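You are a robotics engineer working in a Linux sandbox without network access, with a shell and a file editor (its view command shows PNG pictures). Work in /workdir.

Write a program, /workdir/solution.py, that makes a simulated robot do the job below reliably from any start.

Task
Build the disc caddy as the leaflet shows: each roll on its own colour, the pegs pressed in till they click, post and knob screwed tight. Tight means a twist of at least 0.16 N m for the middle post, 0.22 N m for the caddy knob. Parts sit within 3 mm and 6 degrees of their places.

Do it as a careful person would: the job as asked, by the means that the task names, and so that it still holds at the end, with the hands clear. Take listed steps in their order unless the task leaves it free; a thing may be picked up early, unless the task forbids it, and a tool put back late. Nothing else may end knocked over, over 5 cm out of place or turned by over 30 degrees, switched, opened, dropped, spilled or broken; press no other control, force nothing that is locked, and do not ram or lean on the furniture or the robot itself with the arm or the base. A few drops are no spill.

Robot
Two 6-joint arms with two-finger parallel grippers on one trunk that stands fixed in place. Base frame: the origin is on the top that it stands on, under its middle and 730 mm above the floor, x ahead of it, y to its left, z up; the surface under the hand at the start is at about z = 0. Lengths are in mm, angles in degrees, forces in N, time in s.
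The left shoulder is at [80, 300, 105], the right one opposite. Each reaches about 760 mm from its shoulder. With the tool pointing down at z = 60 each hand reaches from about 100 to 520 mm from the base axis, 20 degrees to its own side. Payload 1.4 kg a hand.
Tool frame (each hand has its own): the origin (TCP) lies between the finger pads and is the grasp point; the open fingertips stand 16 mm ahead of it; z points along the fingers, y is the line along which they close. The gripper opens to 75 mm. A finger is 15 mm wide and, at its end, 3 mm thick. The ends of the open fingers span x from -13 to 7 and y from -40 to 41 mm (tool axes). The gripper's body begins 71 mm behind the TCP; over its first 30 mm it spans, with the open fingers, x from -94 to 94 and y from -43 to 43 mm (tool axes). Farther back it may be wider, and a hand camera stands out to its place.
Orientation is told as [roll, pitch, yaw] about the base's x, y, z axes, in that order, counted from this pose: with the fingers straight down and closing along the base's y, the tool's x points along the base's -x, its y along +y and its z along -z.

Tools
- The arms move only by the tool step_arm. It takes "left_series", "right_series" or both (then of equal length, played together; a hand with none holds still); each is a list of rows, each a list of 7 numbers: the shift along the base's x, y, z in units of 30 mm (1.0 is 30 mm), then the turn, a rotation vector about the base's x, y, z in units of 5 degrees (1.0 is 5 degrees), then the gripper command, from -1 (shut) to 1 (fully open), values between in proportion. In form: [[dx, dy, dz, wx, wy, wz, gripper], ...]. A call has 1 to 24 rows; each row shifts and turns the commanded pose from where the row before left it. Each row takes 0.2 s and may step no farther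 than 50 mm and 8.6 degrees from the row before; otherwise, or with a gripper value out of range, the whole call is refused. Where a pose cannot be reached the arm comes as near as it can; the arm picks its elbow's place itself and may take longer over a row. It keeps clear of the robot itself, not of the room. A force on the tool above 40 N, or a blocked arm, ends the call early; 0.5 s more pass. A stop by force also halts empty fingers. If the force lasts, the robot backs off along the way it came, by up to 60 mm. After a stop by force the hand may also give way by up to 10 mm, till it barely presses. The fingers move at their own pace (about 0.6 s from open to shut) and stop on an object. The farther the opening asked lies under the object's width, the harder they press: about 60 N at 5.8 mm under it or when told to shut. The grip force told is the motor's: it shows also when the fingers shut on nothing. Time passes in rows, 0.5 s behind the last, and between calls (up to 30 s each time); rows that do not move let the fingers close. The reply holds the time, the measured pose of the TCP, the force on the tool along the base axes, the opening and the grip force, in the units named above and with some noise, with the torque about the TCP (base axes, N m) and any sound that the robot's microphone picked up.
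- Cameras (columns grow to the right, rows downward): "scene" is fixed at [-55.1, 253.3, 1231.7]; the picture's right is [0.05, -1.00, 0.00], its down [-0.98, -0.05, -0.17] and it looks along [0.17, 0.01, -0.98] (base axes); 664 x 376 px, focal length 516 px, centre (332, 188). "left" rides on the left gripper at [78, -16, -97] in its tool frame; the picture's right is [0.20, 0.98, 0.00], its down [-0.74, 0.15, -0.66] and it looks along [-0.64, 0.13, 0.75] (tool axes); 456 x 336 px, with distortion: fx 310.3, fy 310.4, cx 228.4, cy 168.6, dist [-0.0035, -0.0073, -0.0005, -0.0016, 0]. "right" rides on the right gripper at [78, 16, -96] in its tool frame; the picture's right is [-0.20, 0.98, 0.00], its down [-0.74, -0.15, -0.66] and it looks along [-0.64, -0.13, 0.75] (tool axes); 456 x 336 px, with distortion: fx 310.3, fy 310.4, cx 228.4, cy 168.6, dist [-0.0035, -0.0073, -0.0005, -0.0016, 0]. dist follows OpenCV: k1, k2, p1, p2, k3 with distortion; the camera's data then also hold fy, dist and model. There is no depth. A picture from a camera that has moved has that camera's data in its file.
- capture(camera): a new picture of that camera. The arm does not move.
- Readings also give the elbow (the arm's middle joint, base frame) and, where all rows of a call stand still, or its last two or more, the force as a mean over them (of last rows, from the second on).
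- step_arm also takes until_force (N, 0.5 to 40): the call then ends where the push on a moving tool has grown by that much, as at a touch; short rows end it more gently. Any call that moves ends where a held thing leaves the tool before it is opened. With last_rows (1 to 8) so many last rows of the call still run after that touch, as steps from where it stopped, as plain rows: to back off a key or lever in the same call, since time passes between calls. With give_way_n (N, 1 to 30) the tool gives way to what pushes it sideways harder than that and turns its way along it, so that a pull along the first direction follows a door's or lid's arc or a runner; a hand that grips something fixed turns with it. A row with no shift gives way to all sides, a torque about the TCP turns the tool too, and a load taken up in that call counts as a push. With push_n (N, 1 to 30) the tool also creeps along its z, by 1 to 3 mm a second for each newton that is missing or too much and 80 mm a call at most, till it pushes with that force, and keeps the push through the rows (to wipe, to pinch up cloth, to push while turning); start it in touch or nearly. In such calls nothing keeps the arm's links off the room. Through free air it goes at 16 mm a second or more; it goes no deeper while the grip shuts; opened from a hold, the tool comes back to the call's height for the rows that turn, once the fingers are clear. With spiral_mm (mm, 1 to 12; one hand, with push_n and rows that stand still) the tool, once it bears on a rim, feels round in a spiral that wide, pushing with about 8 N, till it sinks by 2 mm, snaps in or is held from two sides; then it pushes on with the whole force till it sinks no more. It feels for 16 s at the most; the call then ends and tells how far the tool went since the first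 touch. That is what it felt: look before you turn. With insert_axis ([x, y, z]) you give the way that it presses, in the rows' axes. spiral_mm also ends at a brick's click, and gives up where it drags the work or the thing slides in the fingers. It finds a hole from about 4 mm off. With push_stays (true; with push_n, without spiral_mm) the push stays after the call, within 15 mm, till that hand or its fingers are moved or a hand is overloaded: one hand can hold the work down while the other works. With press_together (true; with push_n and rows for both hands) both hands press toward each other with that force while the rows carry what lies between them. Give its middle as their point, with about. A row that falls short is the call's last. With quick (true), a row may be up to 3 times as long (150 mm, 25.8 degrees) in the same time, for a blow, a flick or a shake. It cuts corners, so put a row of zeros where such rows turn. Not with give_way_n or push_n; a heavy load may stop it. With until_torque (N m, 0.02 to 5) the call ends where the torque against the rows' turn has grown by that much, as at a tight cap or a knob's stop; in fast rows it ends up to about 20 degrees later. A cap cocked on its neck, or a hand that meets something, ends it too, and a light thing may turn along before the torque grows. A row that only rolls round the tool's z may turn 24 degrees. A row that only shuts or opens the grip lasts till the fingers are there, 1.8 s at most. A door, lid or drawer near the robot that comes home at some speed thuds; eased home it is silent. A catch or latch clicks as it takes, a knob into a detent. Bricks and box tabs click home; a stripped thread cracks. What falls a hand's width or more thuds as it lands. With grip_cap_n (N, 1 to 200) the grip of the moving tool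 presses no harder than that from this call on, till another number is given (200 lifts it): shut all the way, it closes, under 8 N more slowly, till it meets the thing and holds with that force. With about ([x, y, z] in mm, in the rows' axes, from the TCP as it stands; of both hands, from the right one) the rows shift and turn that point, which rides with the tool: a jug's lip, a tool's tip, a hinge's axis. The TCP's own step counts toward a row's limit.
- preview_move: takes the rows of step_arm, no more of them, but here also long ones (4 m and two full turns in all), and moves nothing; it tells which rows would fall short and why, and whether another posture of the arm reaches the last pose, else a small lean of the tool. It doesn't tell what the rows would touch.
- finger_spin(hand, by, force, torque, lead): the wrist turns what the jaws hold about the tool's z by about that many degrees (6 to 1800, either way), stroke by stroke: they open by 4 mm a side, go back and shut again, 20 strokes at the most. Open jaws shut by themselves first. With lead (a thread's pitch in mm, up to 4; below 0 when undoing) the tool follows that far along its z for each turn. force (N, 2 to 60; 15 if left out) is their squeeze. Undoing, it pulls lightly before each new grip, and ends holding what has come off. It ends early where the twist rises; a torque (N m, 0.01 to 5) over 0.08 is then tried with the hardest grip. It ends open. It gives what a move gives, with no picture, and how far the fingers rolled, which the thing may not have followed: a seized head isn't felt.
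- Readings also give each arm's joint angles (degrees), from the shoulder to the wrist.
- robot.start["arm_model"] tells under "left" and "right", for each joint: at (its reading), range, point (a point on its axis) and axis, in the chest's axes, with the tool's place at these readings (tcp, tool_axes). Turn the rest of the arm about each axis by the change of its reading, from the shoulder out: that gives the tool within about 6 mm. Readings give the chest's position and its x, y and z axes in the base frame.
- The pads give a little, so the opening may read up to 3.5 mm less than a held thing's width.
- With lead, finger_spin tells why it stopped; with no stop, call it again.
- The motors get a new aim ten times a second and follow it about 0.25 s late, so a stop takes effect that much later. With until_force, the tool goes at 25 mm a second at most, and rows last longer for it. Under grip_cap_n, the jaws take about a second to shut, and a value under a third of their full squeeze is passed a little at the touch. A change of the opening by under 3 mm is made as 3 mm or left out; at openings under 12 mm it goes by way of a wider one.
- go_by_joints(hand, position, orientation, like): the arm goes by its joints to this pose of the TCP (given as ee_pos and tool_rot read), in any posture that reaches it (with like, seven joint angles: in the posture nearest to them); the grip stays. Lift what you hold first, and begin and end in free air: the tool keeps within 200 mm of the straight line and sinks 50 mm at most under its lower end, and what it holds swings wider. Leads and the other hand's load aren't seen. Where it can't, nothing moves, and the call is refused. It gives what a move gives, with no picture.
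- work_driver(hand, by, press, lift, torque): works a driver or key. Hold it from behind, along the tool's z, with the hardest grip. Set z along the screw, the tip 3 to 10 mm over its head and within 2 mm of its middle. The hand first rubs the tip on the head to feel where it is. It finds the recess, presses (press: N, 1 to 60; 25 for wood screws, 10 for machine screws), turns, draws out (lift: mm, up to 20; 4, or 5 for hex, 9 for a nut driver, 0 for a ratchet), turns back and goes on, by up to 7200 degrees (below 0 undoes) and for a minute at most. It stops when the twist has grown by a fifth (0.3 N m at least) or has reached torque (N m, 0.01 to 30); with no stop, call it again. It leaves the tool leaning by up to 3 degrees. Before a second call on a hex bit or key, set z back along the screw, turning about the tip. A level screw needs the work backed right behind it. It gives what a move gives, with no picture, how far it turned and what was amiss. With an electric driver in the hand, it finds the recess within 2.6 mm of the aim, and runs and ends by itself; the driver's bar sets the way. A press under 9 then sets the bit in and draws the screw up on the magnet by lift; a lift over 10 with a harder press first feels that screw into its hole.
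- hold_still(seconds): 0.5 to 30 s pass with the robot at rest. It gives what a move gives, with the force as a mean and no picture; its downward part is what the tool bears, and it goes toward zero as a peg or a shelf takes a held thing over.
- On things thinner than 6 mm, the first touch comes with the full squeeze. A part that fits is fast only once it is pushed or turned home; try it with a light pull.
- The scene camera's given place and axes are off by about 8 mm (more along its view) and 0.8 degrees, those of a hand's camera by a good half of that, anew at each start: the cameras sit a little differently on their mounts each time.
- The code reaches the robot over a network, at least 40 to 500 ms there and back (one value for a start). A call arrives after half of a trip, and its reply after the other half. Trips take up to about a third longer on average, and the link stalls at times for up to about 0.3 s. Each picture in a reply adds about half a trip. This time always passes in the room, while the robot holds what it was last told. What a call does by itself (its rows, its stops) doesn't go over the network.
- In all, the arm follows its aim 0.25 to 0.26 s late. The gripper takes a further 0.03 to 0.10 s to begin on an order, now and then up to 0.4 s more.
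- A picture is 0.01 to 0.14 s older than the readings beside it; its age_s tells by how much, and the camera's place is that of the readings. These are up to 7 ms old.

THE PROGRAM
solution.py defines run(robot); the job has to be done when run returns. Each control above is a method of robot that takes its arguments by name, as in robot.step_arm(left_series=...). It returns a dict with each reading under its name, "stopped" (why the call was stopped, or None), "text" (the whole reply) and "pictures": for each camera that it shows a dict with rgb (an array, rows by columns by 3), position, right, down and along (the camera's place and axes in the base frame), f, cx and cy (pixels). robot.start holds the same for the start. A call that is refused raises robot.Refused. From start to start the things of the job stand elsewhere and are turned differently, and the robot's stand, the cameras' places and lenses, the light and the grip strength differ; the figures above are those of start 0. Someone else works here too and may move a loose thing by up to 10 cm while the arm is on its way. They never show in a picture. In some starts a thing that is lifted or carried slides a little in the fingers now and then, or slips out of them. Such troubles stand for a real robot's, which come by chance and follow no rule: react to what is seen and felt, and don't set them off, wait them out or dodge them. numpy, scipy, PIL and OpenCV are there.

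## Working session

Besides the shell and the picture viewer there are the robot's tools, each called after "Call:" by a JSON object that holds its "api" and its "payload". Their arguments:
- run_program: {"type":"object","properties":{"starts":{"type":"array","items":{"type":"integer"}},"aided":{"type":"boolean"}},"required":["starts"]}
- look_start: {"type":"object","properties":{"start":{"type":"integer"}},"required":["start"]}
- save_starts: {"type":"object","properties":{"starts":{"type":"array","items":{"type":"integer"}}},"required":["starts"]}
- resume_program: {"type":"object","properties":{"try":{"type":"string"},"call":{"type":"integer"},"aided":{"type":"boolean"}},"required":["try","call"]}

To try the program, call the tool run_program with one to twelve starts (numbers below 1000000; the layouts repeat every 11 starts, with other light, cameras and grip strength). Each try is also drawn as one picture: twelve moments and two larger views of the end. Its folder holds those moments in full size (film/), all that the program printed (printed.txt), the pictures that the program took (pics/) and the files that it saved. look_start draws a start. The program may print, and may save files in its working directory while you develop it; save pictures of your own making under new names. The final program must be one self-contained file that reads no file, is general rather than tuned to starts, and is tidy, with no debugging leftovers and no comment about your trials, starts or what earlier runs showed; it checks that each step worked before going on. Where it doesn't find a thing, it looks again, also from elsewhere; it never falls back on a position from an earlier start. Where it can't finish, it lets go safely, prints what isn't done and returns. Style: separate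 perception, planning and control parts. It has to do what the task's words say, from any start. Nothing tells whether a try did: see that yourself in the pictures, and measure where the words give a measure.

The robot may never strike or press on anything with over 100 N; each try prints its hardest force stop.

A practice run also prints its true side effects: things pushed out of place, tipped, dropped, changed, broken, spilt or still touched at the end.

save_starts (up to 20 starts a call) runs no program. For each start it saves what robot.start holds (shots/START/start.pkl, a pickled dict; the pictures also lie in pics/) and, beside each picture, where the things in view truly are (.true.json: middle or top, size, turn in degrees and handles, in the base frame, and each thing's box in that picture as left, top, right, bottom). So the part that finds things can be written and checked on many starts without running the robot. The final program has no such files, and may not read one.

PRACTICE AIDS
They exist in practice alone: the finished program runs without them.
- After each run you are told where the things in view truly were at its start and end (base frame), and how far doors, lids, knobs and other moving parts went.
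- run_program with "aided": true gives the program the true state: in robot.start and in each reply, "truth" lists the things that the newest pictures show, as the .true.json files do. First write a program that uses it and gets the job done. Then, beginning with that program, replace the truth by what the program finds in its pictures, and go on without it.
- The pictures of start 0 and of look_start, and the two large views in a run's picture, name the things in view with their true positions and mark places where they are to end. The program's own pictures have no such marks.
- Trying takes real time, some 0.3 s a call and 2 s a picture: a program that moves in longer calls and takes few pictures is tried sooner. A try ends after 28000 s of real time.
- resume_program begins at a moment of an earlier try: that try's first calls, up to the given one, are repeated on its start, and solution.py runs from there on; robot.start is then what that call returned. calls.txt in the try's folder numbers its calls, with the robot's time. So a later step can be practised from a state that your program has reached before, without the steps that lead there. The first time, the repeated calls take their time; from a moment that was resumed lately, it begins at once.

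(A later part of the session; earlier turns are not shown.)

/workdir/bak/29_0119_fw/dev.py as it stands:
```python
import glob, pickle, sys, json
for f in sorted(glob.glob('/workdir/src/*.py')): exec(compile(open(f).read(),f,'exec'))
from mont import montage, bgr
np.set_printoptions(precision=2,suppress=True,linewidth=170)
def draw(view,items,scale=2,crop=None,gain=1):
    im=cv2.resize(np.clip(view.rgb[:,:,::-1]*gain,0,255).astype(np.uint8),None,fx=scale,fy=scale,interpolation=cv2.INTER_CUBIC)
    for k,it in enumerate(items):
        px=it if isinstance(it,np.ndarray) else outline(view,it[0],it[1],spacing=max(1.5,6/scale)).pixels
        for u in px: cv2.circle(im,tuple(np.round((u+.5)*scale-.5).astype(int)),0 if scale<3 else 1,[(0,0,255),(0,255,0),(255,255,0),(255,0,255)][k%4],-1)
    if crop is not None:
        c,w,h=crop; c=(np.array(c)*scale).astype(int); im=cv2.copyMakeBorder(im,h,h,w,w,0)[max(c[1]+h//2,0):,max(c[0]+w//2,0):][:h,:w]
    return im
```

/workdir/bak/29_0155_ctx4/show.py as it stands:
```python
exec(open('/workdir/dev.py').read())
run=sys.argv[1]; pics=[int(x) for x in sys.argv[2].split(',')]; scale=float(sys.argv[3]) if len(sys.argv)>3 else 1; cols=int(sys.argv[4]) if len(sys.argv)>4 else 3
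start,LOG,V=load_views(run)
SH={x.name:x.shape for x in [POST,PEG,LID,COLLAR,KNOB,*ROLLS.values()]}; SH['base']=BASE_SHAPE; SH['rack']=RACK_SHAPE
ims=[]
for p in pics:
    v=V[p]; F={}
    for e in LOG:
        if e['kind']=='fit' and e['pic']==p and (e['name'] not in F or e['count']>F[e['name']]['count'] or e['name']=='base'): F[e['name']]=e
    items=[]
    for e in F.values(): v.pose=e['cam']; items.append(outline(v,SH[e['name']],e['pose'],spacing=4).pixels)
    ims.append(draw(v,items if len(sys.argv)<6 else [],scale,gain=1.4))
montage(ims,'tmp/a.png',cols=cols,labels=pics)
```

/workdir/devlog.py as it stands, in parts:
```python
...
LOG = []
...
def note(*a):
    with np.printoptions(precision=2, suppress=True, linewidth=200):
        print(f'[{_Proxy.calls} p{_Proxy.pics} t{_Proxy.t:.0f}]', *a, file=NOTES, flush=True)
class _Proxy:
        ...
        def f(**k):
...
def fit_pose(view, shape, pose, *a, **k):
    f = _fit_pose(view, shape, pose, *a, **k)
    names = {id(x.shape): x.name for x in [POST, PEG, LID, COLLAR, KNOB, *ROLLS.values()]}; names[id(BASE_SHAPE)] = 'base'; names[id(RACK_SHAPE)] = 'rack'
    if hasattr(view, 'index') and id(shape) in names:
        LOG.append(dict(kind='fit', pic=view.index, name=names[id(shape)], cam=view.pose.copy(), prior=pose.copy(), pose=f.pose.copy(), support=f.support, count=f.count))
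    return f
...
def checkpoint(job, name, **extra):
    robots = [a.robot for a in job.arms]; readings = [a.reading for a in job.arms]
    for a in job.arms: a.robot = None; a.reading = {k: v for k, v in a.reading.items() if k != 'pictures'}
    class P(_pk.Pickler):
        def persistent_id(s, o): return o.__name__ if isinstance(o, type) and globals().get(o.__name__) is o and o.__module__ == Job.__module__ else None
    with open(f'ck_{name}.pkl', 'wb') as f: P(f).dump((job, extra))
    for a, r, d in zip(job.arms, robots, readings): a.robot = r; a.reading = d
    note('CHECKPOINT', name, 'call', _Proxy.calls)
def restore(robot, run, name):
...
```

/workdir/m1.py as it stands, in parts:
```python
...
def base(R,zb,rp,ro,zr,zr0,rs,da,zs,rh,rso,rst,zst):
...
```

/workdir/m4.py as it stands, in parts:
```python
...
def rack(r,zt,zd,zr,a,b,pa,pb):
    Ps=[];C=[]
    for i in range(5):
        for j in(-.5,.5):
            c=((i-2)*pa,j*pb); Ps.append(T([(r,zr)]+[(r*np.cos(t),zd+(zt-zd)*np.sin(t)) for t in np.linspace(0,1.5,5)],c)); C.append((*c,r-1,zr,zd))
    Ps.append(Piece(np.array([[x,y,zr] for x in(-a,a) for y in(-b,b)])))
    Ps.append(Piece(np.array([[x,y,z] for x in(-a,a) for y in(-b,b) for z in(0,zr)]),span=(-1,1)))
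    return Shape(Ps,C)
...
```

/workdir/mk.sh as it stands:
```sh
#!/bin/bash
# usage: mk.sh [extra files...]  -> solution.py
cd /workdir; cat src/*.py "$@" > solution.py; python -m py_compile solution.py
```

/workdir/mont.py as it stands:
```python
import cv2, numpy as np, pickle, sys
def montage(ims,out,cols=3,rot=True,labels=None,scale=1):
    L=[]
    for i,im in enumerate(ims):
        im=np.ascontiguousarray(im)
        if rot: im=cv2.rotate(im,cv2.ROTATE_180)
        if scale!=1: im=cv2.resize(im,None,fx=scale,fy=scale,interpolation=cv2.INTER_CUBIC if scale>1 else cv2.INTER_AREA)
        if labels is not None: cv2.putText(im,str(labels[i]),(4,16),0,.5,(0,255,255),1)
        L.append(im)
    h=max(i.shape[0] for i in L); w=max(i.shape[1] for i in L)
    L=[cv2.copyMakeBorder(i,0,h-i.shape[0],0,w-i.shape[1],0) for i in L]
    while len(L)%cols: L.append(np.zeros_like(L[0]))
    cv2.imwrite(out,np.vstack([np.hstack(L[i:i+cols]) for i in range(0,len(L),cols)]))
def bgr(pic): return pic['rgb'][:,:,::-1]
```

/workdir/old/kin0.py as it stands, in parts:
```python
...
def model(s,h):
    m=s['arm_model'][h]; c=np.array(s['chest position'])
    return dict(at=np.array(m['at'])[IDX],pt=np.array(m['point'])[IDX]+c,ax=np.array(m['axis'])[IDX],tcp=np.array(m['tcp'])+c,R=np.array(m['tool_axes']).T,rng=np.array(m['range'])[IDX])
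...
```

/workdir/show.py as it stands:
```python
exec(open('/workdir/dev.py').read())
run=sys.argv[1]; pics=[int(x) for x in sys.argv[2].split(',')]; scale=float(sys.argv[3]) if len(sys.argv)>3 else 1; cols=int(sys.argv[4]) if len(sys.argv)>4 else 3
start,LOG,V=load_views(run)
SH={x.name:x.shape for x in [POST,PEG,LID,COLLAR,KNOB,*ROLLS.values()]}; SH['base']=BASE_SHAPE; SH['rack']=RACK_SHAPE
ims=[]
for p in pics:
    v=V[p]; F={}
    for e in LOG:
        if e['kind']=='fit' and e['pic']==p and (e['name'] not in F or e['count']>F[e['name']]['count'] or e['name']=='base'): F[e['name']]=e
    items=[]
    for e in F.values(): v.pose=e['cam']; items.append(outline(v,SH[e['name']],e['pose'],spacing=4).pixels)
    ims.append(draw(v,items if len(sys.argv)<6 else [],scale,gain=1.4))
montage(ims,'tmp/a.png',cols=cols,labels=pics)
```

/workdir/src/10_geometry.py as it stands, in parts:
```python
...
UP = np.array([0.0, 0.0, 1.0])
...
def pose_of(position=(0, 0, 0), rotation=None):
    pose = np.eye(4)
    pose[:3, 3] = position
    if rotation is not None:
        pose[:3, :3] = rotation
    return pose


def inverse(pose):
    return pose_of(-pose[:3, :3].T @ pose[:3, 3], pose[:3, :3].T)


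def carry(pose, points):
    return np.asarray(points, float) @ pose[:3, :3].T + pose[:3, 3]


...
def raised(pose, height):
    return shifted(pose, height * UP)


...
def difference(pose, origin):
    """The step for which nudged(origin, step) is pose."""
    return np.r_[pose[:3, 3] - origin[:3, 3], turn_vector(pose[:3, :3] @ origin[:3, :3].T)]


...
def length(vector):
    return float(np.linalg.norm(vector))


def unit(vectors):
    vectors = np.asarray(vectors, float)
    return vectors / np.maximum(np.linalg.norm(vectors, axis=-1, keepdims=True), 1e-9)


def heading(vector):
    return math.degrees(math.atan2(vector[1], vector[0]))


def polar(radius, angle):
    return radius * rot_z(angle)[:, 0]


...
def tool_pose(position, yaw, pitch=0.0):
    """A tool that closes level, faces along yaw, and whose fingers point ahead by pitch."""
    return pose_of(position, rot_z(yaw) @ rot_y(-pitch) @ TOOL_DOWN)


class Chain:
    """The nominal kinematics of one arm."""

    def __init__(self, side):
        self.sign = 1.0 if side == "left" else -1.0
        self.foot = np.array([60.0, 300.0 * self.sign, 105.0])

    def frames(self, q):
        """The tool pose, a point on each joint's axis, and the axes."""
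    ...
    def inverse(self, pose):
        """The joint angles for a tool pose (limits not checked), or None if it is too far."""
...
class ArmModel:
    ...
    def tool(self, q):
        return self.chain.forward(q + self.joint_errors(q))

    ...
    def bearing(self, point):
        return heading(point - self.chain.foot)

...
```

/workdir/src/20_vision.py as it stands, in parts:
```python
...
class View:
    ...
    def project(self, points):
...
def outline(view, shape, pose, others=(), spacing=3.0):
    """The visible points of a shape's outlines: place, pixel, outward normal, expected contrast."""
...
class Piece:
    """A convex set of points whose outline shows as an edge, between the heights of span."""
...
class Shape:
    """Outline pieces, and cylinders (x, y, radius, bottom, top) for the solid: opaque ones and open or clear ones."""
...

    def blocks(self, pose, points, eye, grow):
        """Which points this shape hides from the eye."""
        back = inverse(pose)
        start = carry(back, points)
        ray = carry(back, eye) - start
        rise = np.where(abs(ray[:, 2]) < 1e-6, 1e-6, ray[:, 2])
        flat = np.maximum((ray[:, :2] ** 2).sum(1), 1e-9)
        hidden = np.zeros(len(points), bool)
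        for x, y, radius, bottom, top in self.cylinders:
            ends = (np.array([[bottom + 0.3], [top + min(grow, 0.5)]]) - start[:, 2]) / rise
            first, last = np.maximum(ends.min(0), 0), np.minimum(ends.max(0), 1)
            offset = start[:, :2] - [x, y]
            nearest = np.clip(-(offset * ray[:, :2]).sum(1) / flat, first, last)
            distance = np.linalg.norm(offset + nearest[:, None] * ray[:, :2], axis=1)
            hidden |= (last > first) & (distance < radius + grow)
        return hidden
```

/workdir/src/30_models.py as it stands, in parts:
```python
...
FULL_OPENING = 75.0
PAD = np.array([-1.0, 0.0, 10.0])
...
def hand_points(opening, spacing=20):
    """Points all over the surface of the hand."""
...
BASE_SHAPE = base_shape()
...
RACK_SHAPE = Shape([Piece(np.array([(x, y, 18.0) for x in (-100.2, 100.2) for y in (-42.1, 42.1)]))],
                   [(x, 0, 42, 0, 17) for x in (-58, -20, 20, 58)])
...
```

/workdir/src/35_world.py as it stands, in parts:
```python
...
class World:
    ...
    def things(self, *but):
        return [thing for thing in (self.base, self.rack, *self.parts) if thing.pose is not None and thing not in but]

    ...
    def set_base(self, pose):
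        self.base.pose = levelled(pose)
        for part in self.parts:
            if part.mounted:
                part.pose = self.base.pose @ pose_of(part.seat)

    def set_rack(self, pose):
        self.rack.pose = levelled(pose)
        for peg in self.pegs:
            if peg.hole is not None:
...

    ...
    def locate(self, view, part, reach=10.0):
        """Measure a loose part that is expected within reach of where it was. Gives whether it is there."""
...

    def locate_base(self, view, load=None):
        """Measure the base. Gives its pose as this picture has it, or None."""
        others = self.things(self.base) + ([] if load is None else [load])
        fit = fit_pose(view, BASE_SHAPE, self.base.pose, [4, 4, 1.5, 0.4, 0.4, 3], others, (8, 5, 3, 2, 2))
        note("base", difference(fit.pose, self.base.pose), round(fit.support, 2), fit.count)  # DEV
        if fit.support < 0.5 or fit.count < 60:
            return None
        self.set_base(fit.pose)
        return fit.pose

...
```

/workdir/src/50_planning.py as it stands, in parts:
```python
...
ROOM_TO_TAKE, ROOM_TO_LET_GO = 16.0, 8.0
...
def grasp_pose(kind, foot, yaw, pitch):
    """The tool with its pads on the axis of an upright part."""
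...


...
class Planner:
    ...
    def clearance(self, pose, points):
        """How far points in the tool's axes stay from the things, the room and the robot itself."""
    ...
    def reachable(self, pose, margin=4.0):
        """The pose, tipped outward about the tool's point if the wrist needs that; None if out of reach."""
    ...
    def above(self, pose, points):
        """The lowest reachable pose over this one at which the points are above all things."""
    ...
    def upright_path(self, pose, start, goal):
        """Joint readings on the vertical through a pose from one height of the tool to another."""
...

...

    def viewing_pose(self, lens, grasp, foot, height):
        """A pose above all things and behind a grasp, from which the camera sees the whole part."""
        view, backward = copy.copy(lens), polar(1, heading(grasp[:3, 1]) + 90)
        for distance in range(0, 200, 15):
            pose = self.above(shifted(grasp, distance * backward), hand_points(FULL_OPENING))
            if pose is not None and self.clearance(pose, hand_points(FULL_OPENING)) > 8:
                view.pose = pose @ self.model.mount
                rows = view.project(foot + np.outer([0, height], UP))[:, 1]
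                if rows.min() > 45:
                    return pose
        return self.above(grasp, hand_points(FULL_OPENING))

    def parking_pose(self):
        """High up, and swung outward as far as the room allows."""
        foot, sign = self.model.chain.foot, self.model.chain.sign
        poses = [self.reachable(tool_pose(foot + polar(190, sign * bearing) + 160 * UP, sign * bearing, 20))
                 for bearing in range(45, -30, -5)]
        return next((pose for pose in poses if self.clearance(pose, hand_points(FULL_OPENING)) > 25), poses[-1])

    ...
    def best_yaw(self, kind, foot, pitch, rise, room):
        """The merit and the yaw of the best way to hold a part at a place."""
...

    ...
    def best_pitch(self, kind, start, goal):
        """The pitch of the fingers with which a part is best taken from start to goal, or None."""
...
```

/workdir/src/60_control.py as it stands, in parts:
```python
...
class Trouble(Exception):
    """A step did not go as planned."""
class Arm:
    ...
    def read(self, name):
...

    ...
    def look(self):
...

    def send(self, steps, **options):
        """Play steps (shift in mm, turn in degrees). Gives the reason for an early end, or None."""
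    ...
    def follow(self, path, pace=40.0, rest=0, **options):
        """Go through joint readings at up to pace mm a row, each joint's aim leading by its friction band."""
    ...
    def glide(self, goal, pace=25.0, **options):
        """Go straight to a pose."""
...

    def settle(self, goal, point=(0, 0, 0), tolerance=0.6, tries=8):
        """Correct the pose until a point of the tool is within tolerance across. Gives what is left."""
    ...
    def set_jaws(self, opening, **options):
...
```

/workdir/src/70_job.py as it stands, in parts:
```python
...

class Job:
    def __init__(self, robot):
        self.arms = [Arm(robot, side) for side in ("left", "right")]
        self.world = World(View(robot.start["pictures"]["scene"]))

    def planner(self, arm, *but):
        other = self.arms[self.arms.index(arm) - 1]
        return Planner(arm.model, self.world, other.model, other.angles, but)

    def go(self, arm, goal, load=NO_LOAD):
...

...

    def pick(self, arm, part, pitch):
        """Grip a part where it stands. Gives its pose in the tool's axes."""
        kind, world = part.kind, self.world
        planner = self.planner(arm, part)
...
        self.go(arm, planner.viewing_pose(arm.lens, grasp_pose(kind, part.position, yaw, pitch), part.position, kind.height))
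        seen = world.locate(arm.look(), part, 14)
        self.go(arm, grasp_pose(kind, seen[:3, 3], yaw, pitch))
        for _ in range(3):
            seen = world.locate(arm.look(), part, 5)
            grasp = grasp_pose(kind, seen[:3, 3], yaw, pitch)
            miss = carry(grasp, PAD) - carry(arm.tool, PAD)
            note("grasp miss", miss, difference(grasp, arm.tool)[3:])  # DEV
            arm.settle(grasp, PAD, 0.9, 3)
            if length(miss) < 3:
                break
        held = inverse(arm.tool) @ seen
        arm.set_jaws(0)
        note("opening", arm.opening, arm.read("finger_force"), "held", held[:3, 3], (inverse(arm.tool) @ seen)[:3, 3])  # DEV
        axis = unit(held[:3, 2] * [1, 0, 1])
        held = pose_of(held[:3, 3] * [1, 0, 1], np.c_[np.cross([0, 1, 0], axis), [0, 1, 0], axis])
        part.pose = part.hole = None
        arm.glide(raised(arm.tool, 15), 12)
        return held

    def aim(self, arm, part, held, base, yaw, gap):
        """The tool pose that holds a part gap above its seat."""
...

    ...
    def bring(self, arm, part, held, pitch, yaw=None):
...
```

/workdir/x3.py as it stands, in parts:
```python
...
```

```bash
cd /workdir && grep -E "=====|pitch|down|seated|settled|!|CHECK|Error|Trouble|real" runs/018_start1/notes.txt | cut -c1-170
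```

```text
[1 p0 t282] ===== green roll
[1 p0 t282] pitch merits green roll [37.67 38.   31.45 -1.   -1.   37.33 -1.  ]
[20 p5 t312] settled 0.5610391188228625 [ 0.05 -0.56 16.39  1.  ]
[20 p5 t312] pitch 8 twist -10.0
[21 p5 t314] down [-0.96  0.78  4.27] [-1.  -0.4  1.4] 49.0
[22 p5 t315] down [-0.17  0.42  0.97] [ 0.9 -0.1  1.4] 49.0
[23 p5 t316] down [-0.18  0.07  0.84] [2.7 0.6 5.2] 49.0
[26 p6 t319] seated [-0.77  0.48  0.91  0.2   0.09  0.  ] 0.863905325443787
[26 p6 t319] ===== blue roll
[26 p6 t319] pitch merits blue roll [30.46 32.47 29.58 -1.   29.01 30.13 36.01]
[48 p11 t354] settled 0.20672880111562134 [ 0.2  -0.06 15.88  1.  ]
[48 p11 t354] pitch 0 twist 119.99999999999999
[49 p11 t356] down [-0.31  0.18  6.5 ] [0.5 0.9 0.8] 49.0
[50 p11 t357] down [0.14 0.26 0.53] [1.3 0.3 1. ] 49.0
[51 p11 t358] down [ 0.14 -0.04  0.43] [-0.4  0.3  3.7] 49.0
[54 p12 t360] seated [-0.21  0.65  0.49  0.49 -0.29  0.  ] 0.8647058823529412
[54 p12 t360] ===== pink roll
[54 p12 t360] pitch merits pink roll [19.24 33.82 -1.   -1.   25.7  34.   36.67]
[74 p17 t395] settled 0.44336772062462965 [ 0.19  0.4  15.38  1.  ]
[74 p17 t395] pitch 0 twist -124.99999999999999
[75 p17 t396] down [-0.51 -0.47  5.88] [ 1.3  0.8 -0.2] 49.0
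[76 p17 t398] down [-0.37 -0.57  1.39] [ 1.1 -0.1 -0.2] 49.0
[77 p17 t399] down [ 0.04 -0.58  1.01] [ 0.3 -0.2  3.1] 49.0
[80 p18 t401] seated [-0.6  -0.8   0.6   0.08  0.01  0.  ] 0.7891566265060241
[80 p18 t401] ===== white roll
[80 p18 t401] pitch merits white roll [36.33 36.67 29.63 -1.   34.03 36.83 32.15]
    held=job.pick(L,part,pitch)
    self.go(arm, grasp_pose(kind, seen[:3, 3], yaw, pitch))
TypeError: 'NoneType' object is not subscriptable
[84 p19 t412] real 107.05883550643921 cpu 21.176943542
```

```bash
cd /workdir && grep -E "locate" runs/018_start1/notes.txt | cut -c1-170; python show.py 018_start1 19,17,11 1.3 3
```

```text
[5 p1 t293] locate green roll [-0.17  0.3   0.96] 0.96 161 0.64
[8 p2 t297] locate green roll [-1.01  2.34  2.72] 0.93 338 0.52
[11 p3 t299] locate green roll [-0.73 -0.01  2.75] 0.91 326 0.53
[30 p7 t329] locate blue roll [-1.11  0.91  0.11] 0.94 162 0.7
[34 p8 t334] locate blue roll [-1.44  1.22 -0.56] 0.95 343 0.45
[37 p9 t336] locate blue roll [-0.67 -0.51  0.02] 0.94 338 0.53
[59 p13 t374] locate pink roll [-0.93  2.64  0.5 ] 0.93 160 0.66
[62 p14 t378] locate pink roll [-1.47  1.7   0.85] 0.86 308 0.48
[65 p15 t380] locate pink roll [-0.21  0.39  1.44] 0.9 322 0.44
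[84 p19 t412] locate white roll [11.94 10.27  0.02] 0.41 16 0.08
```

View /workdir/tmp/a.png

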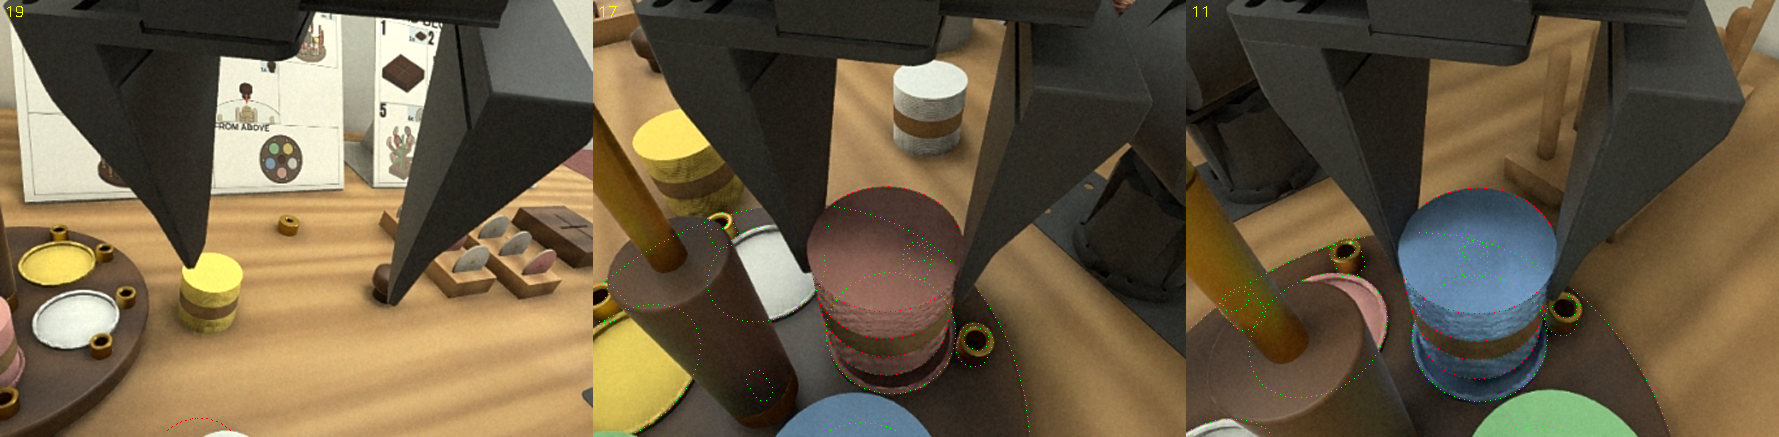

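```bash
cd /workdir && python - <<'E'
p='src/10_geometry.py'; s=open(p).read()
s=s.replace('''class Chain:''','''def yaw_of(tool):
    return heading(tool[:3, 1]) - 90


class Chain:''')
open(p,'w').write(s)

p='src/20_vision.py'; s=open(p).read()
s=s.replace('''    def blocks(self, pose''','''    def joined(self, members):
        """This shape with others that are fixed to it, given as (shape, place of its foot)."""
        pieces, cylinders = list(self.pieces), list(self.cylinders)
        for shape, place in members:
            x, y, z = place
            pieces += [Piece(piece.points + place, piece.contrast, np.add(piece.span, z)) for piece in shape.pieces]
            cylinders += [np.add(cylinder, (x, y, 0, z, z)) for cylinder in shape.cylinders]
        return Shape(pieces, cylinders, self.see_through)

    def blocks(self, pose''')
open(p,'w').write(s)

p='src/35_world.py'; s=open(p).read()
a=s.index("    def locate_base")
s=s[:a]+'''    def locate_rack(self, view):
        """Measure the rack with its pegs. Gives whether it is there."""
        pegs = [peg for peg in self.pegs if peg.hole is not None]
        shape = RACK_SHAPE.joined((peg.shape, peg.hole) for peg in pegs)
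        fit = fit_pose(view, shape, self.rack.pose, [8, 8, 1.5, 0.4, 0.4, 4], self.things(self.rack, *pegs),
                       (10, 7, 5, 3, 2, 2))
        note("rack", difference(fit.pose, self.rack.pose), round(fit.support, 2), fit.count)  # DEV
        if fit.support > 0.5:
            self.set_rack(fit.pose)
        return fit.support > 0.5

    def locate_base(self, view, load=None):
        """Measure the base with what is on it. Gives its pose as this picture has it, or None."""
        mounted = [part for part in self.parts if part.mounted]
        shape = BASE_SHAPE.joined((part.shape, part.seat) for part in mounted)
        others = self.things(self.base, *mounted) + ([] if load is None else [load])
        fit = fit_pose(view, shape, self.base.pose, [4, 4, 1.5, 0.4, 0.4, 3], others, (8, 5, 3, 2, 2))
        note("base", difference(fit.pose, self.base.pose), round(fit.support, 2), fit.count)  # DEV
        if fit.support < 0.5 or fit.count < 60:
            return None
        self.set_base(fit.pose)
        return fit.pose

    def locate_held(self, view, tool, part, held):
        """Measure a part's pose in the tool's axes, or None. It can slide and tip between the pads."""
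        fit = fit_pose(view, part.shape, tool @ held, [1.0, 0.3, 2.0, 0.3, 0.5, 0.1], self.things(part),
                       (8, 5, 3, 2, 2), frame=tool @ pose_of(PAD))
        note("held", part.kind.name, difference(inverse(tool) @ fit.pose, held), round(fit.support, 2), fit.count)  # DEV
        return inverse(tool) @ fit.pose if fit.support > 0.4 else None


'''
open(p,'w').write(s)

p='src/50_planning.py'; s=open(p).read()
a=s.index("    def viewing_pose"); b=s.index("    def parking_pose")
s=s[:a]+'''    def viewing_pose(self, lens, foot, height, yaw):
        """A pose above all things, facing along yaw if it can, from which the camera sees a whole part."""
        view, hand = copy.copy(lens), hand_points(FULL_OPENING)
        for swing, distance in itertools.product((0, -35, 35, -70, 70, -110, 110, 180), range(0, 200, 15)):
            pose = self.above(tool_pose(foot - polar(distance, yaw + swing), yaw + swing), hand)
            if pose is not None:
                view.pose = pose @ self.model.mount
                pixels = view.project(foot + np.outer([0, height], UP))
                if pixels[:, 1].min() > 50 and abs(pixels - view.centre).max() < 150 and self.clearance(pose, hand) > 8:
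                    return pose
        return None

'''+s[b:]
open(p,'w').write(s)

p='src/70_job.py'; s=open(p).read()
a=s.index("    def pick")
s=s[:a]+'''    def sight(self, arm, part, reach):
        seen = self.world.locate(arm.look(), part, reach)
        if seen is None:
            raise Trouble(f"the {part.kind.name} is not where it was")
        return seen

    def pick(self, arm, part, pitch):
        """Grip a part where it stands. Gives its pose in the tool's axes."""
        kind, planner = part.kind, self.planner(arm, part)
        _, yaw = planner.best_yaw(kind, part.position, pitch, 15, ROOM_TO_TAKE)
        arm.set_jaws(kind.grip_width + ROOM_TO_TAKE, grip_cap_n=kind.squeeze)
        self.go(arm, planner.viewing_pose(arm.lens, part.position, kind.height, yaw))
        if part.hole is None:
            foot = self.sight(arm, part, 14)[:3, 3]
        else:
            self.world.locate_rack(arm.look())
            foot = part.position
        self.go(arm, planner.reachable(raised(grasp_pose(kind, foot, yaw, pitch), kind.height - kind.grip_height + 18)))
        grasp = grasp_pose(kind, self.sight(arm, part, 8)[:3, 3], yaw, pitch)
        if arm.follow(planner.upright_path(grasp, arm.tool[2, 3], grasp[2, 3]), 20, rest=1, until_force=GUARD):
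            raise Trouble("the fingers met something")
        for _ in range(3):
            seen = self.sight(arm, part, 5)
            grasp = grasp_pose(kind, seen[:3, 3], yaw, pitch)
            miss = carry(grasp, PAD) - carry(arm.tool, PAD)
            note("grasp miss", miss, difference(grasp, arm.tool)[3:])  # DEV
            arm.settle(grasp, PAD, 0.9, 3)
            if length(miss) < 3:
                break
        held = inverse(arm.tool) @ seen
        arm.set_jaws(0)
        note("opening", arm.opening, arm.read("finger_force"), "held", held[:3, 3], (inverse(arm.tool) @ seen)[:3, 3])  # DEV
        axis = unit(held[:3, 2] * [1, 0, 1])
        held = pose_of(held[:3, 3] * [1, 0, 1], np.c_[np.cross([0, 1, 0], axis), [0, 1, 0], axis])
        part.pose = part.hole = None
        arm.glide(raised(arm.tool, 15), 12)
        return held

'''+s[s.index("    def aim"):]
s=s.replace("class Job:","GUARD = 22.0\n\n\nclass Job:")
open(p,'w').write(s)
s=open('devlog.py').read()
s=s.replace('''    if hasattr(view, 'index') and id(shape) in names:
        LOG.append(dict(kind='fit', pic=view.index, name=names[id(shape)], cam=view.pose.copy(), prior=pose.copy(), pose=f.pose.copy(), support=f.support, count=f.count))''',
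'''    if hasattr(view, 'index'):
        name = names.get(id(shape), 'base' if shape.pieces[0] is BASE_SHAPE.pieces[0] else 'rack')
        LOG.append(dict(kind='fit', pic=view.index, name=name, cam=view.pose.copy(), prior=pose.copy(), pose=f.pose.copy(), support=f.support, count=f.count,
                        px=outline(view, shape, f.pose, a[1] if len(a) > 1 else k.get('others', ()), 4).pixels.astype(np.float16)))''')
open('devlog.py','w').write(s)
s=open('show.py').read()
s=s.replace("items.append(outline(v,SH[e['name']],e['pose'],spacing=4).pixels)","items.append(e['px'].astype(float))")
open('show.py','w').write(s)
E
./mk.sh x3.py devlog.py
```

```text
(no output)
```

Call:
{"api": "resume_program", "payload": {"try": "014_start1", "call": 170}}

```text
start 1: the program ran to its end; ended at 492 s after 144 calls; force stops 0; side effects: none; picture: runs/019_start1/film.png
truly, at the start (base frame, mm): caddy base middle [271.0, 271.0, 18.0], turned -95.0 degrees; disc roll middle [274.0, -3.0, 24.0], turned 86.0 degrees; disc roll middle [100.0, 146.0, 24.0], turned 88.0 degrees; disc roll middle [259.0, 116.0, 24.0], turned 91.0 degrees; disc roll middle [122.0, 42.0, 24.0], turned 100.0 degrees; disc roll middle [364.0, 59.0, 24.0], turned 64.0 degrees; caddy lid middle [434.0, 539.0, 13.0], turned 82.0 degrees; brass collar middle [376.0, -11.0, 8.0], turned 64.0 degrees; guide peg middle [171.0, 600.0, 48.0], turned 96.0 degrees; guide peg middle [175.0, 561.0, 48.0], turned 96.0 degrees; guide peg middle [179.0, 521.0, 48.0], turned 96.0 degrees; guide peg middle [183.0, 481.0, 48.0], turned 96.0 degrees; guide peg middle [187.0, 441.0, 48.0], turned 96.0 degrees; guide peg middle [219.0, 605.0, 48.0], turned 96.0 degrees; guide peg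 middle [223.0, 565.0, 48.0], turned 96.0 degrees; guide peg middle [227.0, 526.0, 48.0], turned 96.0 degrees
truly, at the end (base frame, mm): caddy base middle [270.0, 271.0, 18.0], turned -95.0 degrees; disc roll middle [212.0, 276.0, 46.0], turned 7.0 degrees; disc roll middle [247.0, 218.0, 46.0], turned 49.0 degrees; disc roll middle [314.0, 232.0, 46.0], turned 129.0 degrees; disc roll middle [320.0, 301.0, 46.0], turned 166.0 degrees; disc roll middle [257.0, 327.0, 46.0], turned -129.0 degrees; caddy lid middle [434.0, 539.0, 13.0], turned 82.0 degrees; brass collar middle [376.0, -11.0, 8.0], turned 64.0 degrees; guide peg middle [171.0, 600.0, 48.0], turned 96.0 degrees; guide peg middle [175.0, 561.0, 48.0], turned 96.0 degrees; guide peg middle [179.0, 521.0, 48.0], turned 96.0 degrees; guide peg middle [219.0, 605.0, 48.0], turned 96.0 degrees; guide peg middle [223.0, 565.0, 48.0], turned 96.0 degrees; guide peg middle [227.0, 526.0, 48.0], turned 96.0 degrees; guide peg middle [231.0, 486.0, 48.0], turned 96.0 degrees; middle post middle [270.0, 271.0, 94.0], turned 169.0 degrees
```

```bash
cd /workdir && grep -E "=====|locate|miss|seated|!|CHECK|Error|Trouble|real" runs/019_start1/notes.txt | cut -c1-130
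```

```text
[1 p0 t282] ===== green roll
[5 p1 t292] locate green roll [-0.01  0.25  1.  ] 0.95 160 0.64
[8 p2 t296] locate green roll [-1.5   2.47  2.43] 0.92 306 0.56
[10 p3 t298] locate green roll [ 0.02 -0.1   2.79] 0.92 327 0.48
[10 p3 t298] grasp miss [-0.6 -1.6  1.2] [-0.45 -0.19  0.03]
[17 p4 t310] align miss [ -0.87  -1.06 -43.95] [0.37 0.77 0.18]
[19 p5 t312] align miss [ 0.91 -0.95 -1.78] [0.28 0.04 0.25]
[30 p6 t322] seated [ 0.25 -0.05 -0.29  0.22  0.14  0.  ] 0.9176470588235294
[30 p6 t322] ===== blue roll
[34 p7 t332] locate blue roll [-1.04  0.91  0.11] 0.93 165 0.68
[37 p8 t336] locate blue roll [-1.6   1.7  -0.22] 0.95 298 0.56
[39 p9 t339] locate blue roll [ 0.28 -0.06 -0.31] 0.96 343 0.5
[39 p9 t339] grasp miss [ 0.03 -0.3   0.59] [ 0.14  0.08 -0.09]
[46 p10 t353] align miss [ -0.73  -1.07 -45.28] [ 0.5   0.72 -0.6 ]
[48 p11 t355] align miss [ 0.98  0.4  -0.93] [-0.04 -0.46 -0.25]
[57 p12 t364] seated [-0.09 -0.48  0.52 -0.09  0.11 -0.  ] 0.8699690402476781
[57 p12 t364] ===== pink roll
[62 p13 t377] locate pink roll [-0.05  3.1   0.42] 0.95 163 0.66
[65 p14 t381] locate pink roll [-2.22  1.5   0.96] 0.88 280 0.51
[67 p15 t383] locate pink roll [-0.23 -0.32  0.96] 0.92 327 0.46
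[67 p15 t383] grasp miss [-0.26 -2.08  1.27] [-0.38 -0.37 -0.04]
[76 p16 t398] align miss [ -1.58  -2.88 -41.78] [-0.99  2.67  0.58]
[78 p17 t400] align miss [-0.02 -0.46 -0.55] [0.27 0.24 0.47]
[84 p18 t406] seated [-0.15 -0.07 -0.15 -0.25 -0.19  0.  ] 0.8795180722891566
[84 p18 t406] ===== white roll
[88 p19 t418] locate white roll [ 0.44 -0.81  0.37] 0.86 162 0.61
[91 p20 t423] locate white roll [-1.08  0.45  1.77] 0.91 295 0.58
[93 p21 t425] locate white roll [-0.7  -0.57  1.89] 0.92 334 0.39
[93 p21 t425] grasp miss [-0.78 -0.65  2.34] [-0.35 -0.1   0.12]
[100 p22 t436] align miss [ -0.8    0.13 -40.37] [ 0.11 -0.03 -0.04]
[102 p23 t438] align miss [ 0.23 -0.02 -2.92] [0.34 0.06 0.05]
[113 p24 t449] seated [-0.17  0.2   0.12 -0.17 -0.06 -0.  ] 0.9166666666666666
[113 p24 t449] ===== yellow roll
[117 p25 t459] locate yellow roll [-0.48 -1.31  0.34] 0.94 157 0.7
[120 p26 t463] locate yellow roll [-1.17  1.34  0.45] 0.9 296 0.6
[122 p27 t465] locate yellow roll [-0.54 -1.54  0.62] 0.9 321 0.49
[122 p27 t465] grasp miss [ 0.36 -1.83  1.58] [-0.08 -0.05  0.28]
[130 p28 t477] align miss [ -0.54  -1.18 -42.66] [ 0.01  0.34 -0.33]
[132 p29 t479] align miss [ 0.87  0.23 -1.63] [ 0.37 -0.13  0.39]
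[142 p30 t488] seated [ 0.11 -0.22 -0.34  0.23  0.44  0.  ] 0.8733333333333333
[144 p30 t492] CHECKPOINT rolls call 144
[144 p30 t492] real 178.7626268863678 cpu 27.979484469
```

```bash
cd /workdir && tail -1 runs/019_start1/calls.txt | cut -c1-100; cat > x3.py <<'E'
def run(robot):
    job,x=restore(robot,'019_start1','rolls'); L,R=job.arms; w=job.world
    for k,part in enumerate(w.pegs[:3]):
        note('=====',part.kind.name,k)
        seat=carry(w.base.pose,part.seat)
        pitch=job.planner(L,part).best_pitch(part.kind,part.position,seat)
        held=job.pick(L,part,pitch)
        held,base,yaw=job.bring(L,part,held,pitch); note('pitch',pitch,'twist',yaw-L.model.bearing(seat))
        def st(tag): note(tag,(inverse(base@pose_of(part.seat))@L.tool@held)[:3,3],L.read('ft_force'),L.opening)
        if k<2:
            for gap in (8,4,0,-3):
                L.glide(job.aim(L,part,held,base,yaw,gap),8,rest=2); st('down')
            for n in (10,20,30):
                L.send([np.zeros(6)]*6,push_n=n,insert_axis=[0,0,-1]); st(f'push {n}')
        else:
            L.send([np.zeros(6)]*6,push_n=30,spiral_mm=3,insert_axis=[0,0,-1]); st('spiral')
        v=L.look(); h2=w.locate_held(v,L.tool,part,held)
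        L.set_jaws(24); st('open'); 
        v=L.look(); b=w.locate_base(v); f=fit_pose(v,part.shape,b@pose_of(part.seat),[.3,.3,4,1,1,.01],w.things(part)); note('seated',difference(inverse(b)@f.pose,pose_of(part.seat)),f.support)
        part.mounted=True; w.set_base(w.base.pose)
    job.go(L,job.planner(L).above(L.tool,hand_points(75)))
    checkpoint(job,'pegs')
E
./mk.sh x3.py devlog.py
```

```text
314 491.5 s step_arm
```

Call:
{"api": "resume_program", "payload": {"try": "019_start1", "call": 314}}

```text
start 1: the program ran to its end; ended at 618 s after 86 calls; force stops 0; side effects: none; picture: runs/020_start1/film.png
truly, at the start (base frame, mm): caddy base middle [271.0, 271.0, 18.0], turned -95.0 degrees; disc roll middle [274.0, -3.0, 24.0], turned 86.0 degrees; disc roll middle [100.0, 146.0, 24.0], turned 88.0 degrees; disc roll middle [259.0, 116.0, 24.0], turned 91.0 degrees; disc roll middle [122.0, 42.0, 24.0], turned 100.0 degrees; disc roll middle [364.0, 59.0, 24.0], turned 64.0 degrees; caddy lid middle [434.0, 539.0, 13.0], turned 82.0 degrees; brass collar middle [376.0, -11.0, 8.0], turned 64.0 degrees; guide peg middle [171.0, 600.0, 48.0], turned 96.0 degrees; guide peg middle [175.0, 561.0, 48.0], turned 96.0 degrees; guide peg middle [179.0, 521.0, 48.0], turned 96.0 degrees; guide peg middle [183.0, 481.0, 48.0], turned 96.0 degrees; guide peg middle [187.0, 441.0, 48.0], turned 96.0 degrees; guide peg middle [219.0, 605.0, 48.0], turned 96.0 degrees; guide peg middle [223.0, 565.0, 48.0], turned 96.0 degrees; guide peg middle [227.0, 526.0, 48.0], turned 96.0 degrees
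truly, at the end (base frame, mm): caddy base middle [270.0, 271.0, 18.0], turned -95.0 degrees; disc roll middle [212.0, 276.0, 46.0], turned 7.0 degrees; disc roll middle [247.0, 218.0, 46.0], turned 49.0 degrees; disc roll middle [314.0, 232.0, 46.0], turned 129.0 degrees; disc roll middle [319.0, 301.0, 46.0], turned 167.0 degrees; disc roll middle [257.0, 327.0, 46.0], turned -129.0 degrees; caddy lid middle [434.0, 539.0, 13.0], turned 82.0 degrees; brass collar middle [376.0, -11.0, 8.0], turned 64.0 degrees; guide peg middle [171.0, 600.0, 48.0], turned 96.0 degrees; guide peg middle [175.0, 561.0, 48.0], turned 96.0 degrees; guide peg middle [179.0, 521.0, 48.0], turned 96.0 degrees; guide peg middle [330.0, 336.0, 64.0], turned 5.0 degrees; guide peg middle [219.0, 605.0, 48.0], turned 96.0 degrees; guide peg middle [223.0, 565.0, 48.0], turned 96.0 degrees; guide peg middle [227.0, 526.0, 48.0], turned 96.0 degrees; guide peg middle [274.0, 359.0, 64.0], turned 3.0 degrees
```

```bash
cd /workdir && grep -vE "  settle|merits" runs/020_start1/notes.txt | cut -c1-330
```

```text
[0 p0 t0] ===== peg 0
[3 p1 t498] rack [ 1.24 -0.02  3.66  0.69 -0.01  0.31] 0.94 512
[6 p2 t502] locate peg [-2.62 -3.44  0.45] 0.86 49 0.49
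[8 p3 t505] locate peg [ 0.22 -0.29  1.06] 0.8 61 0.6
[8 p3 t505] grasp miss [ 0.21 -0.61  2.1 ] [0.15 0.   0.03]
[11 p3 t508] opening 10.8 50.3 held [-1.29  0.91 71.49] [-1.37  0.67 71.6 ]
[16 p4 t516] held peg [ 0.19  0.09 -0.17 -0.05  0.1   0.  ] 0.77 30
[16 p4 t516] base [-2.3   1.14  2.15  0.02  0.77  0.97] 0.97 248
[16 p4 t516] align miss [ -4.67   3.33 -41.58] [ 0.3   2.98 -0.2 ]
[18 p5 t518] held peg [-0.11 -0.05  0.02  0.02 -0.03 -0.  ] 0.97 29
[18 p5 t518] base [0.06 0.51 1.81 0.06 0.72 0.01] 0.9 382
[18 p5 t518] align miss [-1.05  0.12 -1.06] [ 0.1   0.09 -0.3 ]
[19 p5 t519] settled 0.12105110491437174 [-0.06 -0.11 12.73  1.  ]
[19 p5 t519] pitch 0 twist -10.0
[20 p5 t520] down [-0.94 -0.    6.56] [2.6 0.3 0.3] 10.8
[21 p5 t522] down [-0.66  0.16  4.97] [ 2.2 -0.3  1.4] 10.8
[22 p5 t523] down [-0.4  0.3  3. ] [2.8 0.6 5.6] 10.8
[23 p5 t524] down [-0.49  0.12  1.6 ] [ 2.2 -0.1  7.2] 10.8
[24 p5 t526]   ! step_arm ['heard: snap']
[24 p5 t526] push 10 [-0.26  0.04 -2.77] [ 0.9 -0.3  8.1] 10.8
[25 p5 t528] push 20 [ 0.09  0.15 -3.19] [ 3.3 -1.3 18.1] 10.8
[26 p5 t530] push 30 [ 2.71 -2.14 -7.57] [ 0.8 -1.5 25.8] 10.8
[27 p6 t530] held peg [-0.12  0.3  -2.64 -0.1   0.1   0.  ] 1.0 11
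[28 p6 t531] open [ -2.47   2.27 -51.28] [ 1.2 -0.4 -0.9] 23.7
[29 p7 t531] base [ 0.27 -0.78  1.16  0.44  0.47  0.95] 0.79 593
[29 p7 t531] seated [-0.21 -0.38 -1.83  0.36  0.08  0.  ] 0.9459459459459459
[29 p7 t531] ===== peg 1
[33 p8 t542] rack [ 0.41 -0.58  2.99  0.8   0.19 -0.74] 0.84 268
[36 p9 t546] locate peg [-2.03 -2.65 -0.25] 0.86 48 0.51
[38 p10 t548] locate peg [ 1.66 -2.18 -0.25] 0.76 57 0.6
[38 p10 t548] grasp miss [ 0.88 -0.54 -0.34] [-0.3  -0.17  0.03]
[41 p10 t551] opening 10.8 50.2 held [-1.61 -0.78 70.69] [-2.18 -0.45 70.49]
[46 p11 t561] held peg [-1.28 -0.33 -2.21  0.13 -0.07  0.  ] 0.89 32
[46 p11 t561] base [-1.2  -0.25  1.41  0.35  0.3  -0.36] 0.83 349
[46 p11 t561] align miss [ -2.7   -0.46 -39.31] [0.6  0.12 0.42]
[48 p12 t563] held peg [ 0.16 -0.09 -0.06  0.05  0.08  0.  ] 0.79 23
[48 p12 t563] base [ 1.08  0.59 -1.1   0.04  0.03 -1.17] 0.81 488
[48 p12 t563] align miss [ 2.09  0.36 -3.06] [-0.16 -0.71  0.01]
[49 p12 t564] settled 0.5371368171807238 [ 0.38 -0.38 13.32  1.  ]
[49 p12 t564] pitch 0 twist 0.0
[50 p12 t565] down [-0.46  0.45  9.62] [ 3.4 -0.2  1.5] 10.8
[51 p12 t567] down [-0.39  0.34  7.24] [2.8 0.  4.7] 10.8
[52 p12 t568] down [-0.11  0.42  5.26] [ 2.5 -0.3  8.1] 10.8
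[53 p12 t570] down [-0.15  0.33  3.76] [ 2.7  0.6 12.4] 10.8
[54 p12 t572] push 10 [-0.15  0.33  3.76] [ 2.   0.1 12.3] 10.8
[55 p12 t574]   ! step_arm ['heard: snap']
[55 p12 t574] push 20 [ 0.04  0.2  -0.78] [ 3.9  0.1 18.2] 10.8
[56 p12 t576] push 30 [ 1.63 -0.17 -3.6 ] [-0.6 -0.4 27.7] 10.8
[57 p13 t576] held peg [ 0.29  0.36 -2.   -0.14  0.13 -0.  ] 0.94 16
[58 p13 t577] open [ 5.72 -1.31 -6.88] [-0.4  0.8 23.9] 23.6
[59 p14 t577] base [ 0.77 -0.27 -1.94 -0.07  0.12 -0.02] 0.77 508
[59 p14 t577] seated [0.02 0.01 0.04 0.33 0.21 0.  ] 0.9682539682539683
[59 p14 t577] ===== peg 2
[63 p15 t587] rack [-1.1  -1.08  2.12  0.57  0.18  0.26] 0.9 277
[67 p16 t591] locate peg [-0.68 -2.26 -0.23] 0.96 54 0.59
[69 p17 t594] locate peg [ 0.73 -0.65 -0.41] 0.8 60 0.63
[69 p17 t594] grasp miss [ 0.99 -1.08  0.46] [-0.05  0.2  -0.12]
[72 p17 t597] opening 10.7 50.5 held [-0.36 -0.54 71.44] [ 0.12 -1.12 71.44]
[77 p18 t606] held peg [-0.73 -0.27 -1.69  0.11  0.06 -0.  ] 0.89 34
[77 p18 t606] base [-0.23  0.34 -1.06  0.32  0.46  0.5 ] 0.83 690
[77 p18 t606] align miss [ -1.53  -0.75 -42.9 ] [0.26 0.75 0.4 ]
[79 p19 t608] held peg [ 0.18  0.06 -0.31  0.01  0.02  0.  ] 0.93 27
[79 p19 t608] base [-0.12  0.05 -1.06  0.39  0.68  0.  ] 0.79 681
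[79 p19 t608] align miss [ 1.07  0.26 -1.14] [ 0.48 -0.04 -0.21]
[80 p19 t609] settled 0.4992184618809351 [-0.47  0.16 12.76  1.  ]
[80 p19 t609] pitch 0 twist -10.0
[81 p19 t613]   ! step_arm ['the left tool went since the first touch: [-0.5, -0.1, -6.1]', 'heard: snap', 'stopped in row 6 (left hand): it sank and bears again, or is held from two sides; the commanded pose is now the measured one']
[81 p19 t613] spiral [ 1.95 -0.5  -0.44] [-0.6 -0.2  0.3] 10.7
[82 p20 t613] held peg [ 0.33  0.24 -1.14 -0.09  0.11  0.  ] 0.9 18
[83 p20 t615] open [ 2.24 -0.66 -0.42] [ 0.  -0.2  0.4] 23.7
[84 p21 t615] base [ 0.92 -0.19 -0.99  0.37  0.58  0.12] 0.8 697
[84 p21 t615] seated [ 0.05  0.29 -0.22 -0.21  0.07 -0.  ] 0.8983050847457628
[86 p21 t618] CHECKPOINT pegs call 86
[86 p21 t618] real 148.64214158058167 cpu 13.410967261
```

```bash
cd /workdir && python - <<'E'
import pickle
exec(open('/workdir/dev.py').read())
s,L=pickle.load(open('runs/020_start1/log.pkl','rb'))
e=[x for x in L if x.get('n')==81][0]; print({k:v for k,v in e['r'].items() if not k.startswith(('left','right','chest','text'))})
E
python show.py 020_start1 2,3,5,12,19,21 1.3 3
```

```text
{'stopped': 'stopped in row 6 (left hand): it sank and bears again, or is held from two sides; the commanded pose is now the measured one', 'time': 613.4, 'the left tool went since the first touch': [-0.5, -0.1, -6.1], 'heard': 'snap', 'stopped in row 6 (left hand)': 'it sank and bears again, or is held from two sides; the commanded pose is now the measured one'}
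```

View /workdir/tmp/a.png

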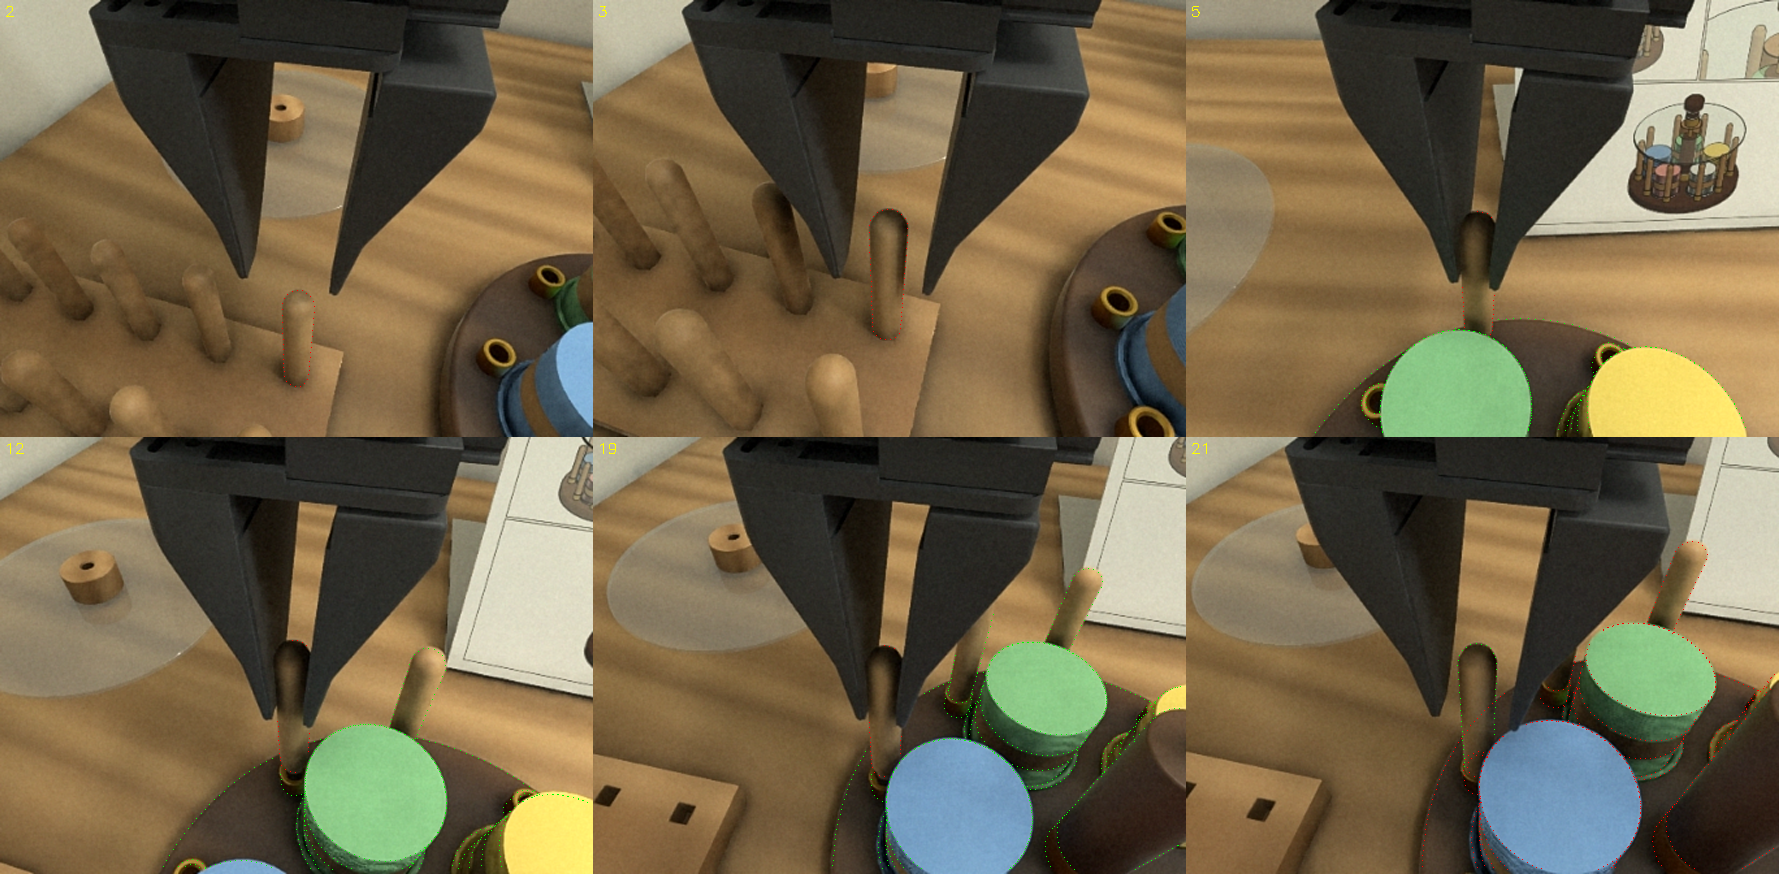

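```bash
cd /workdir && cat > x3.py <<'E'
def run(robot):
    job,x=restore(robot,'019_start1','rolls'); L,R=job.arms; w=job.world
    for k,part in enumerate(w.pegs):
        note('=====',part.kind.name,k)
        seat=carry(w.base.pose,part.seat)
        pitch=job.planner(L,part).best_pitch(part.kind,part.position,seat)
        held=job.pick(L,part,pitch)
        held,base,yaw=job.bring(L,part,held,pitch); note('pitch',pitch,'twist',yaw-L.model.bearing(seat))
        def st(tag): note(tag,(inverse(base@pose_of(part.seat))@L.tool@held)[:3,3],L.read('ft_force'),L.opening)
        L.send([np.zeros(6)]*6,push_n=30,spiral_mm=3,insert_axis=[0,0,-1]); st('spiral')
        L.set_jaws(22); st('open'); 
        v=L.look(); b=w.locate_base(v); f=fit_pose(v,part.shape,b@pose_of(part.seat),[.3,.3,4,1,1,.01],w.things(part)); note('seated',difference(inverse(b)@f.pose,pose_of(part.seat)),f.support)
        part.mounted=True; w.set_base(w.base.pose)
    job.go(L,job.planner(L).above(L.tool,hand_points(75)))
    checkpoint(job,'pegs')
E
./mk.sh x3.py devlog.py
```

```text
(no output)
```

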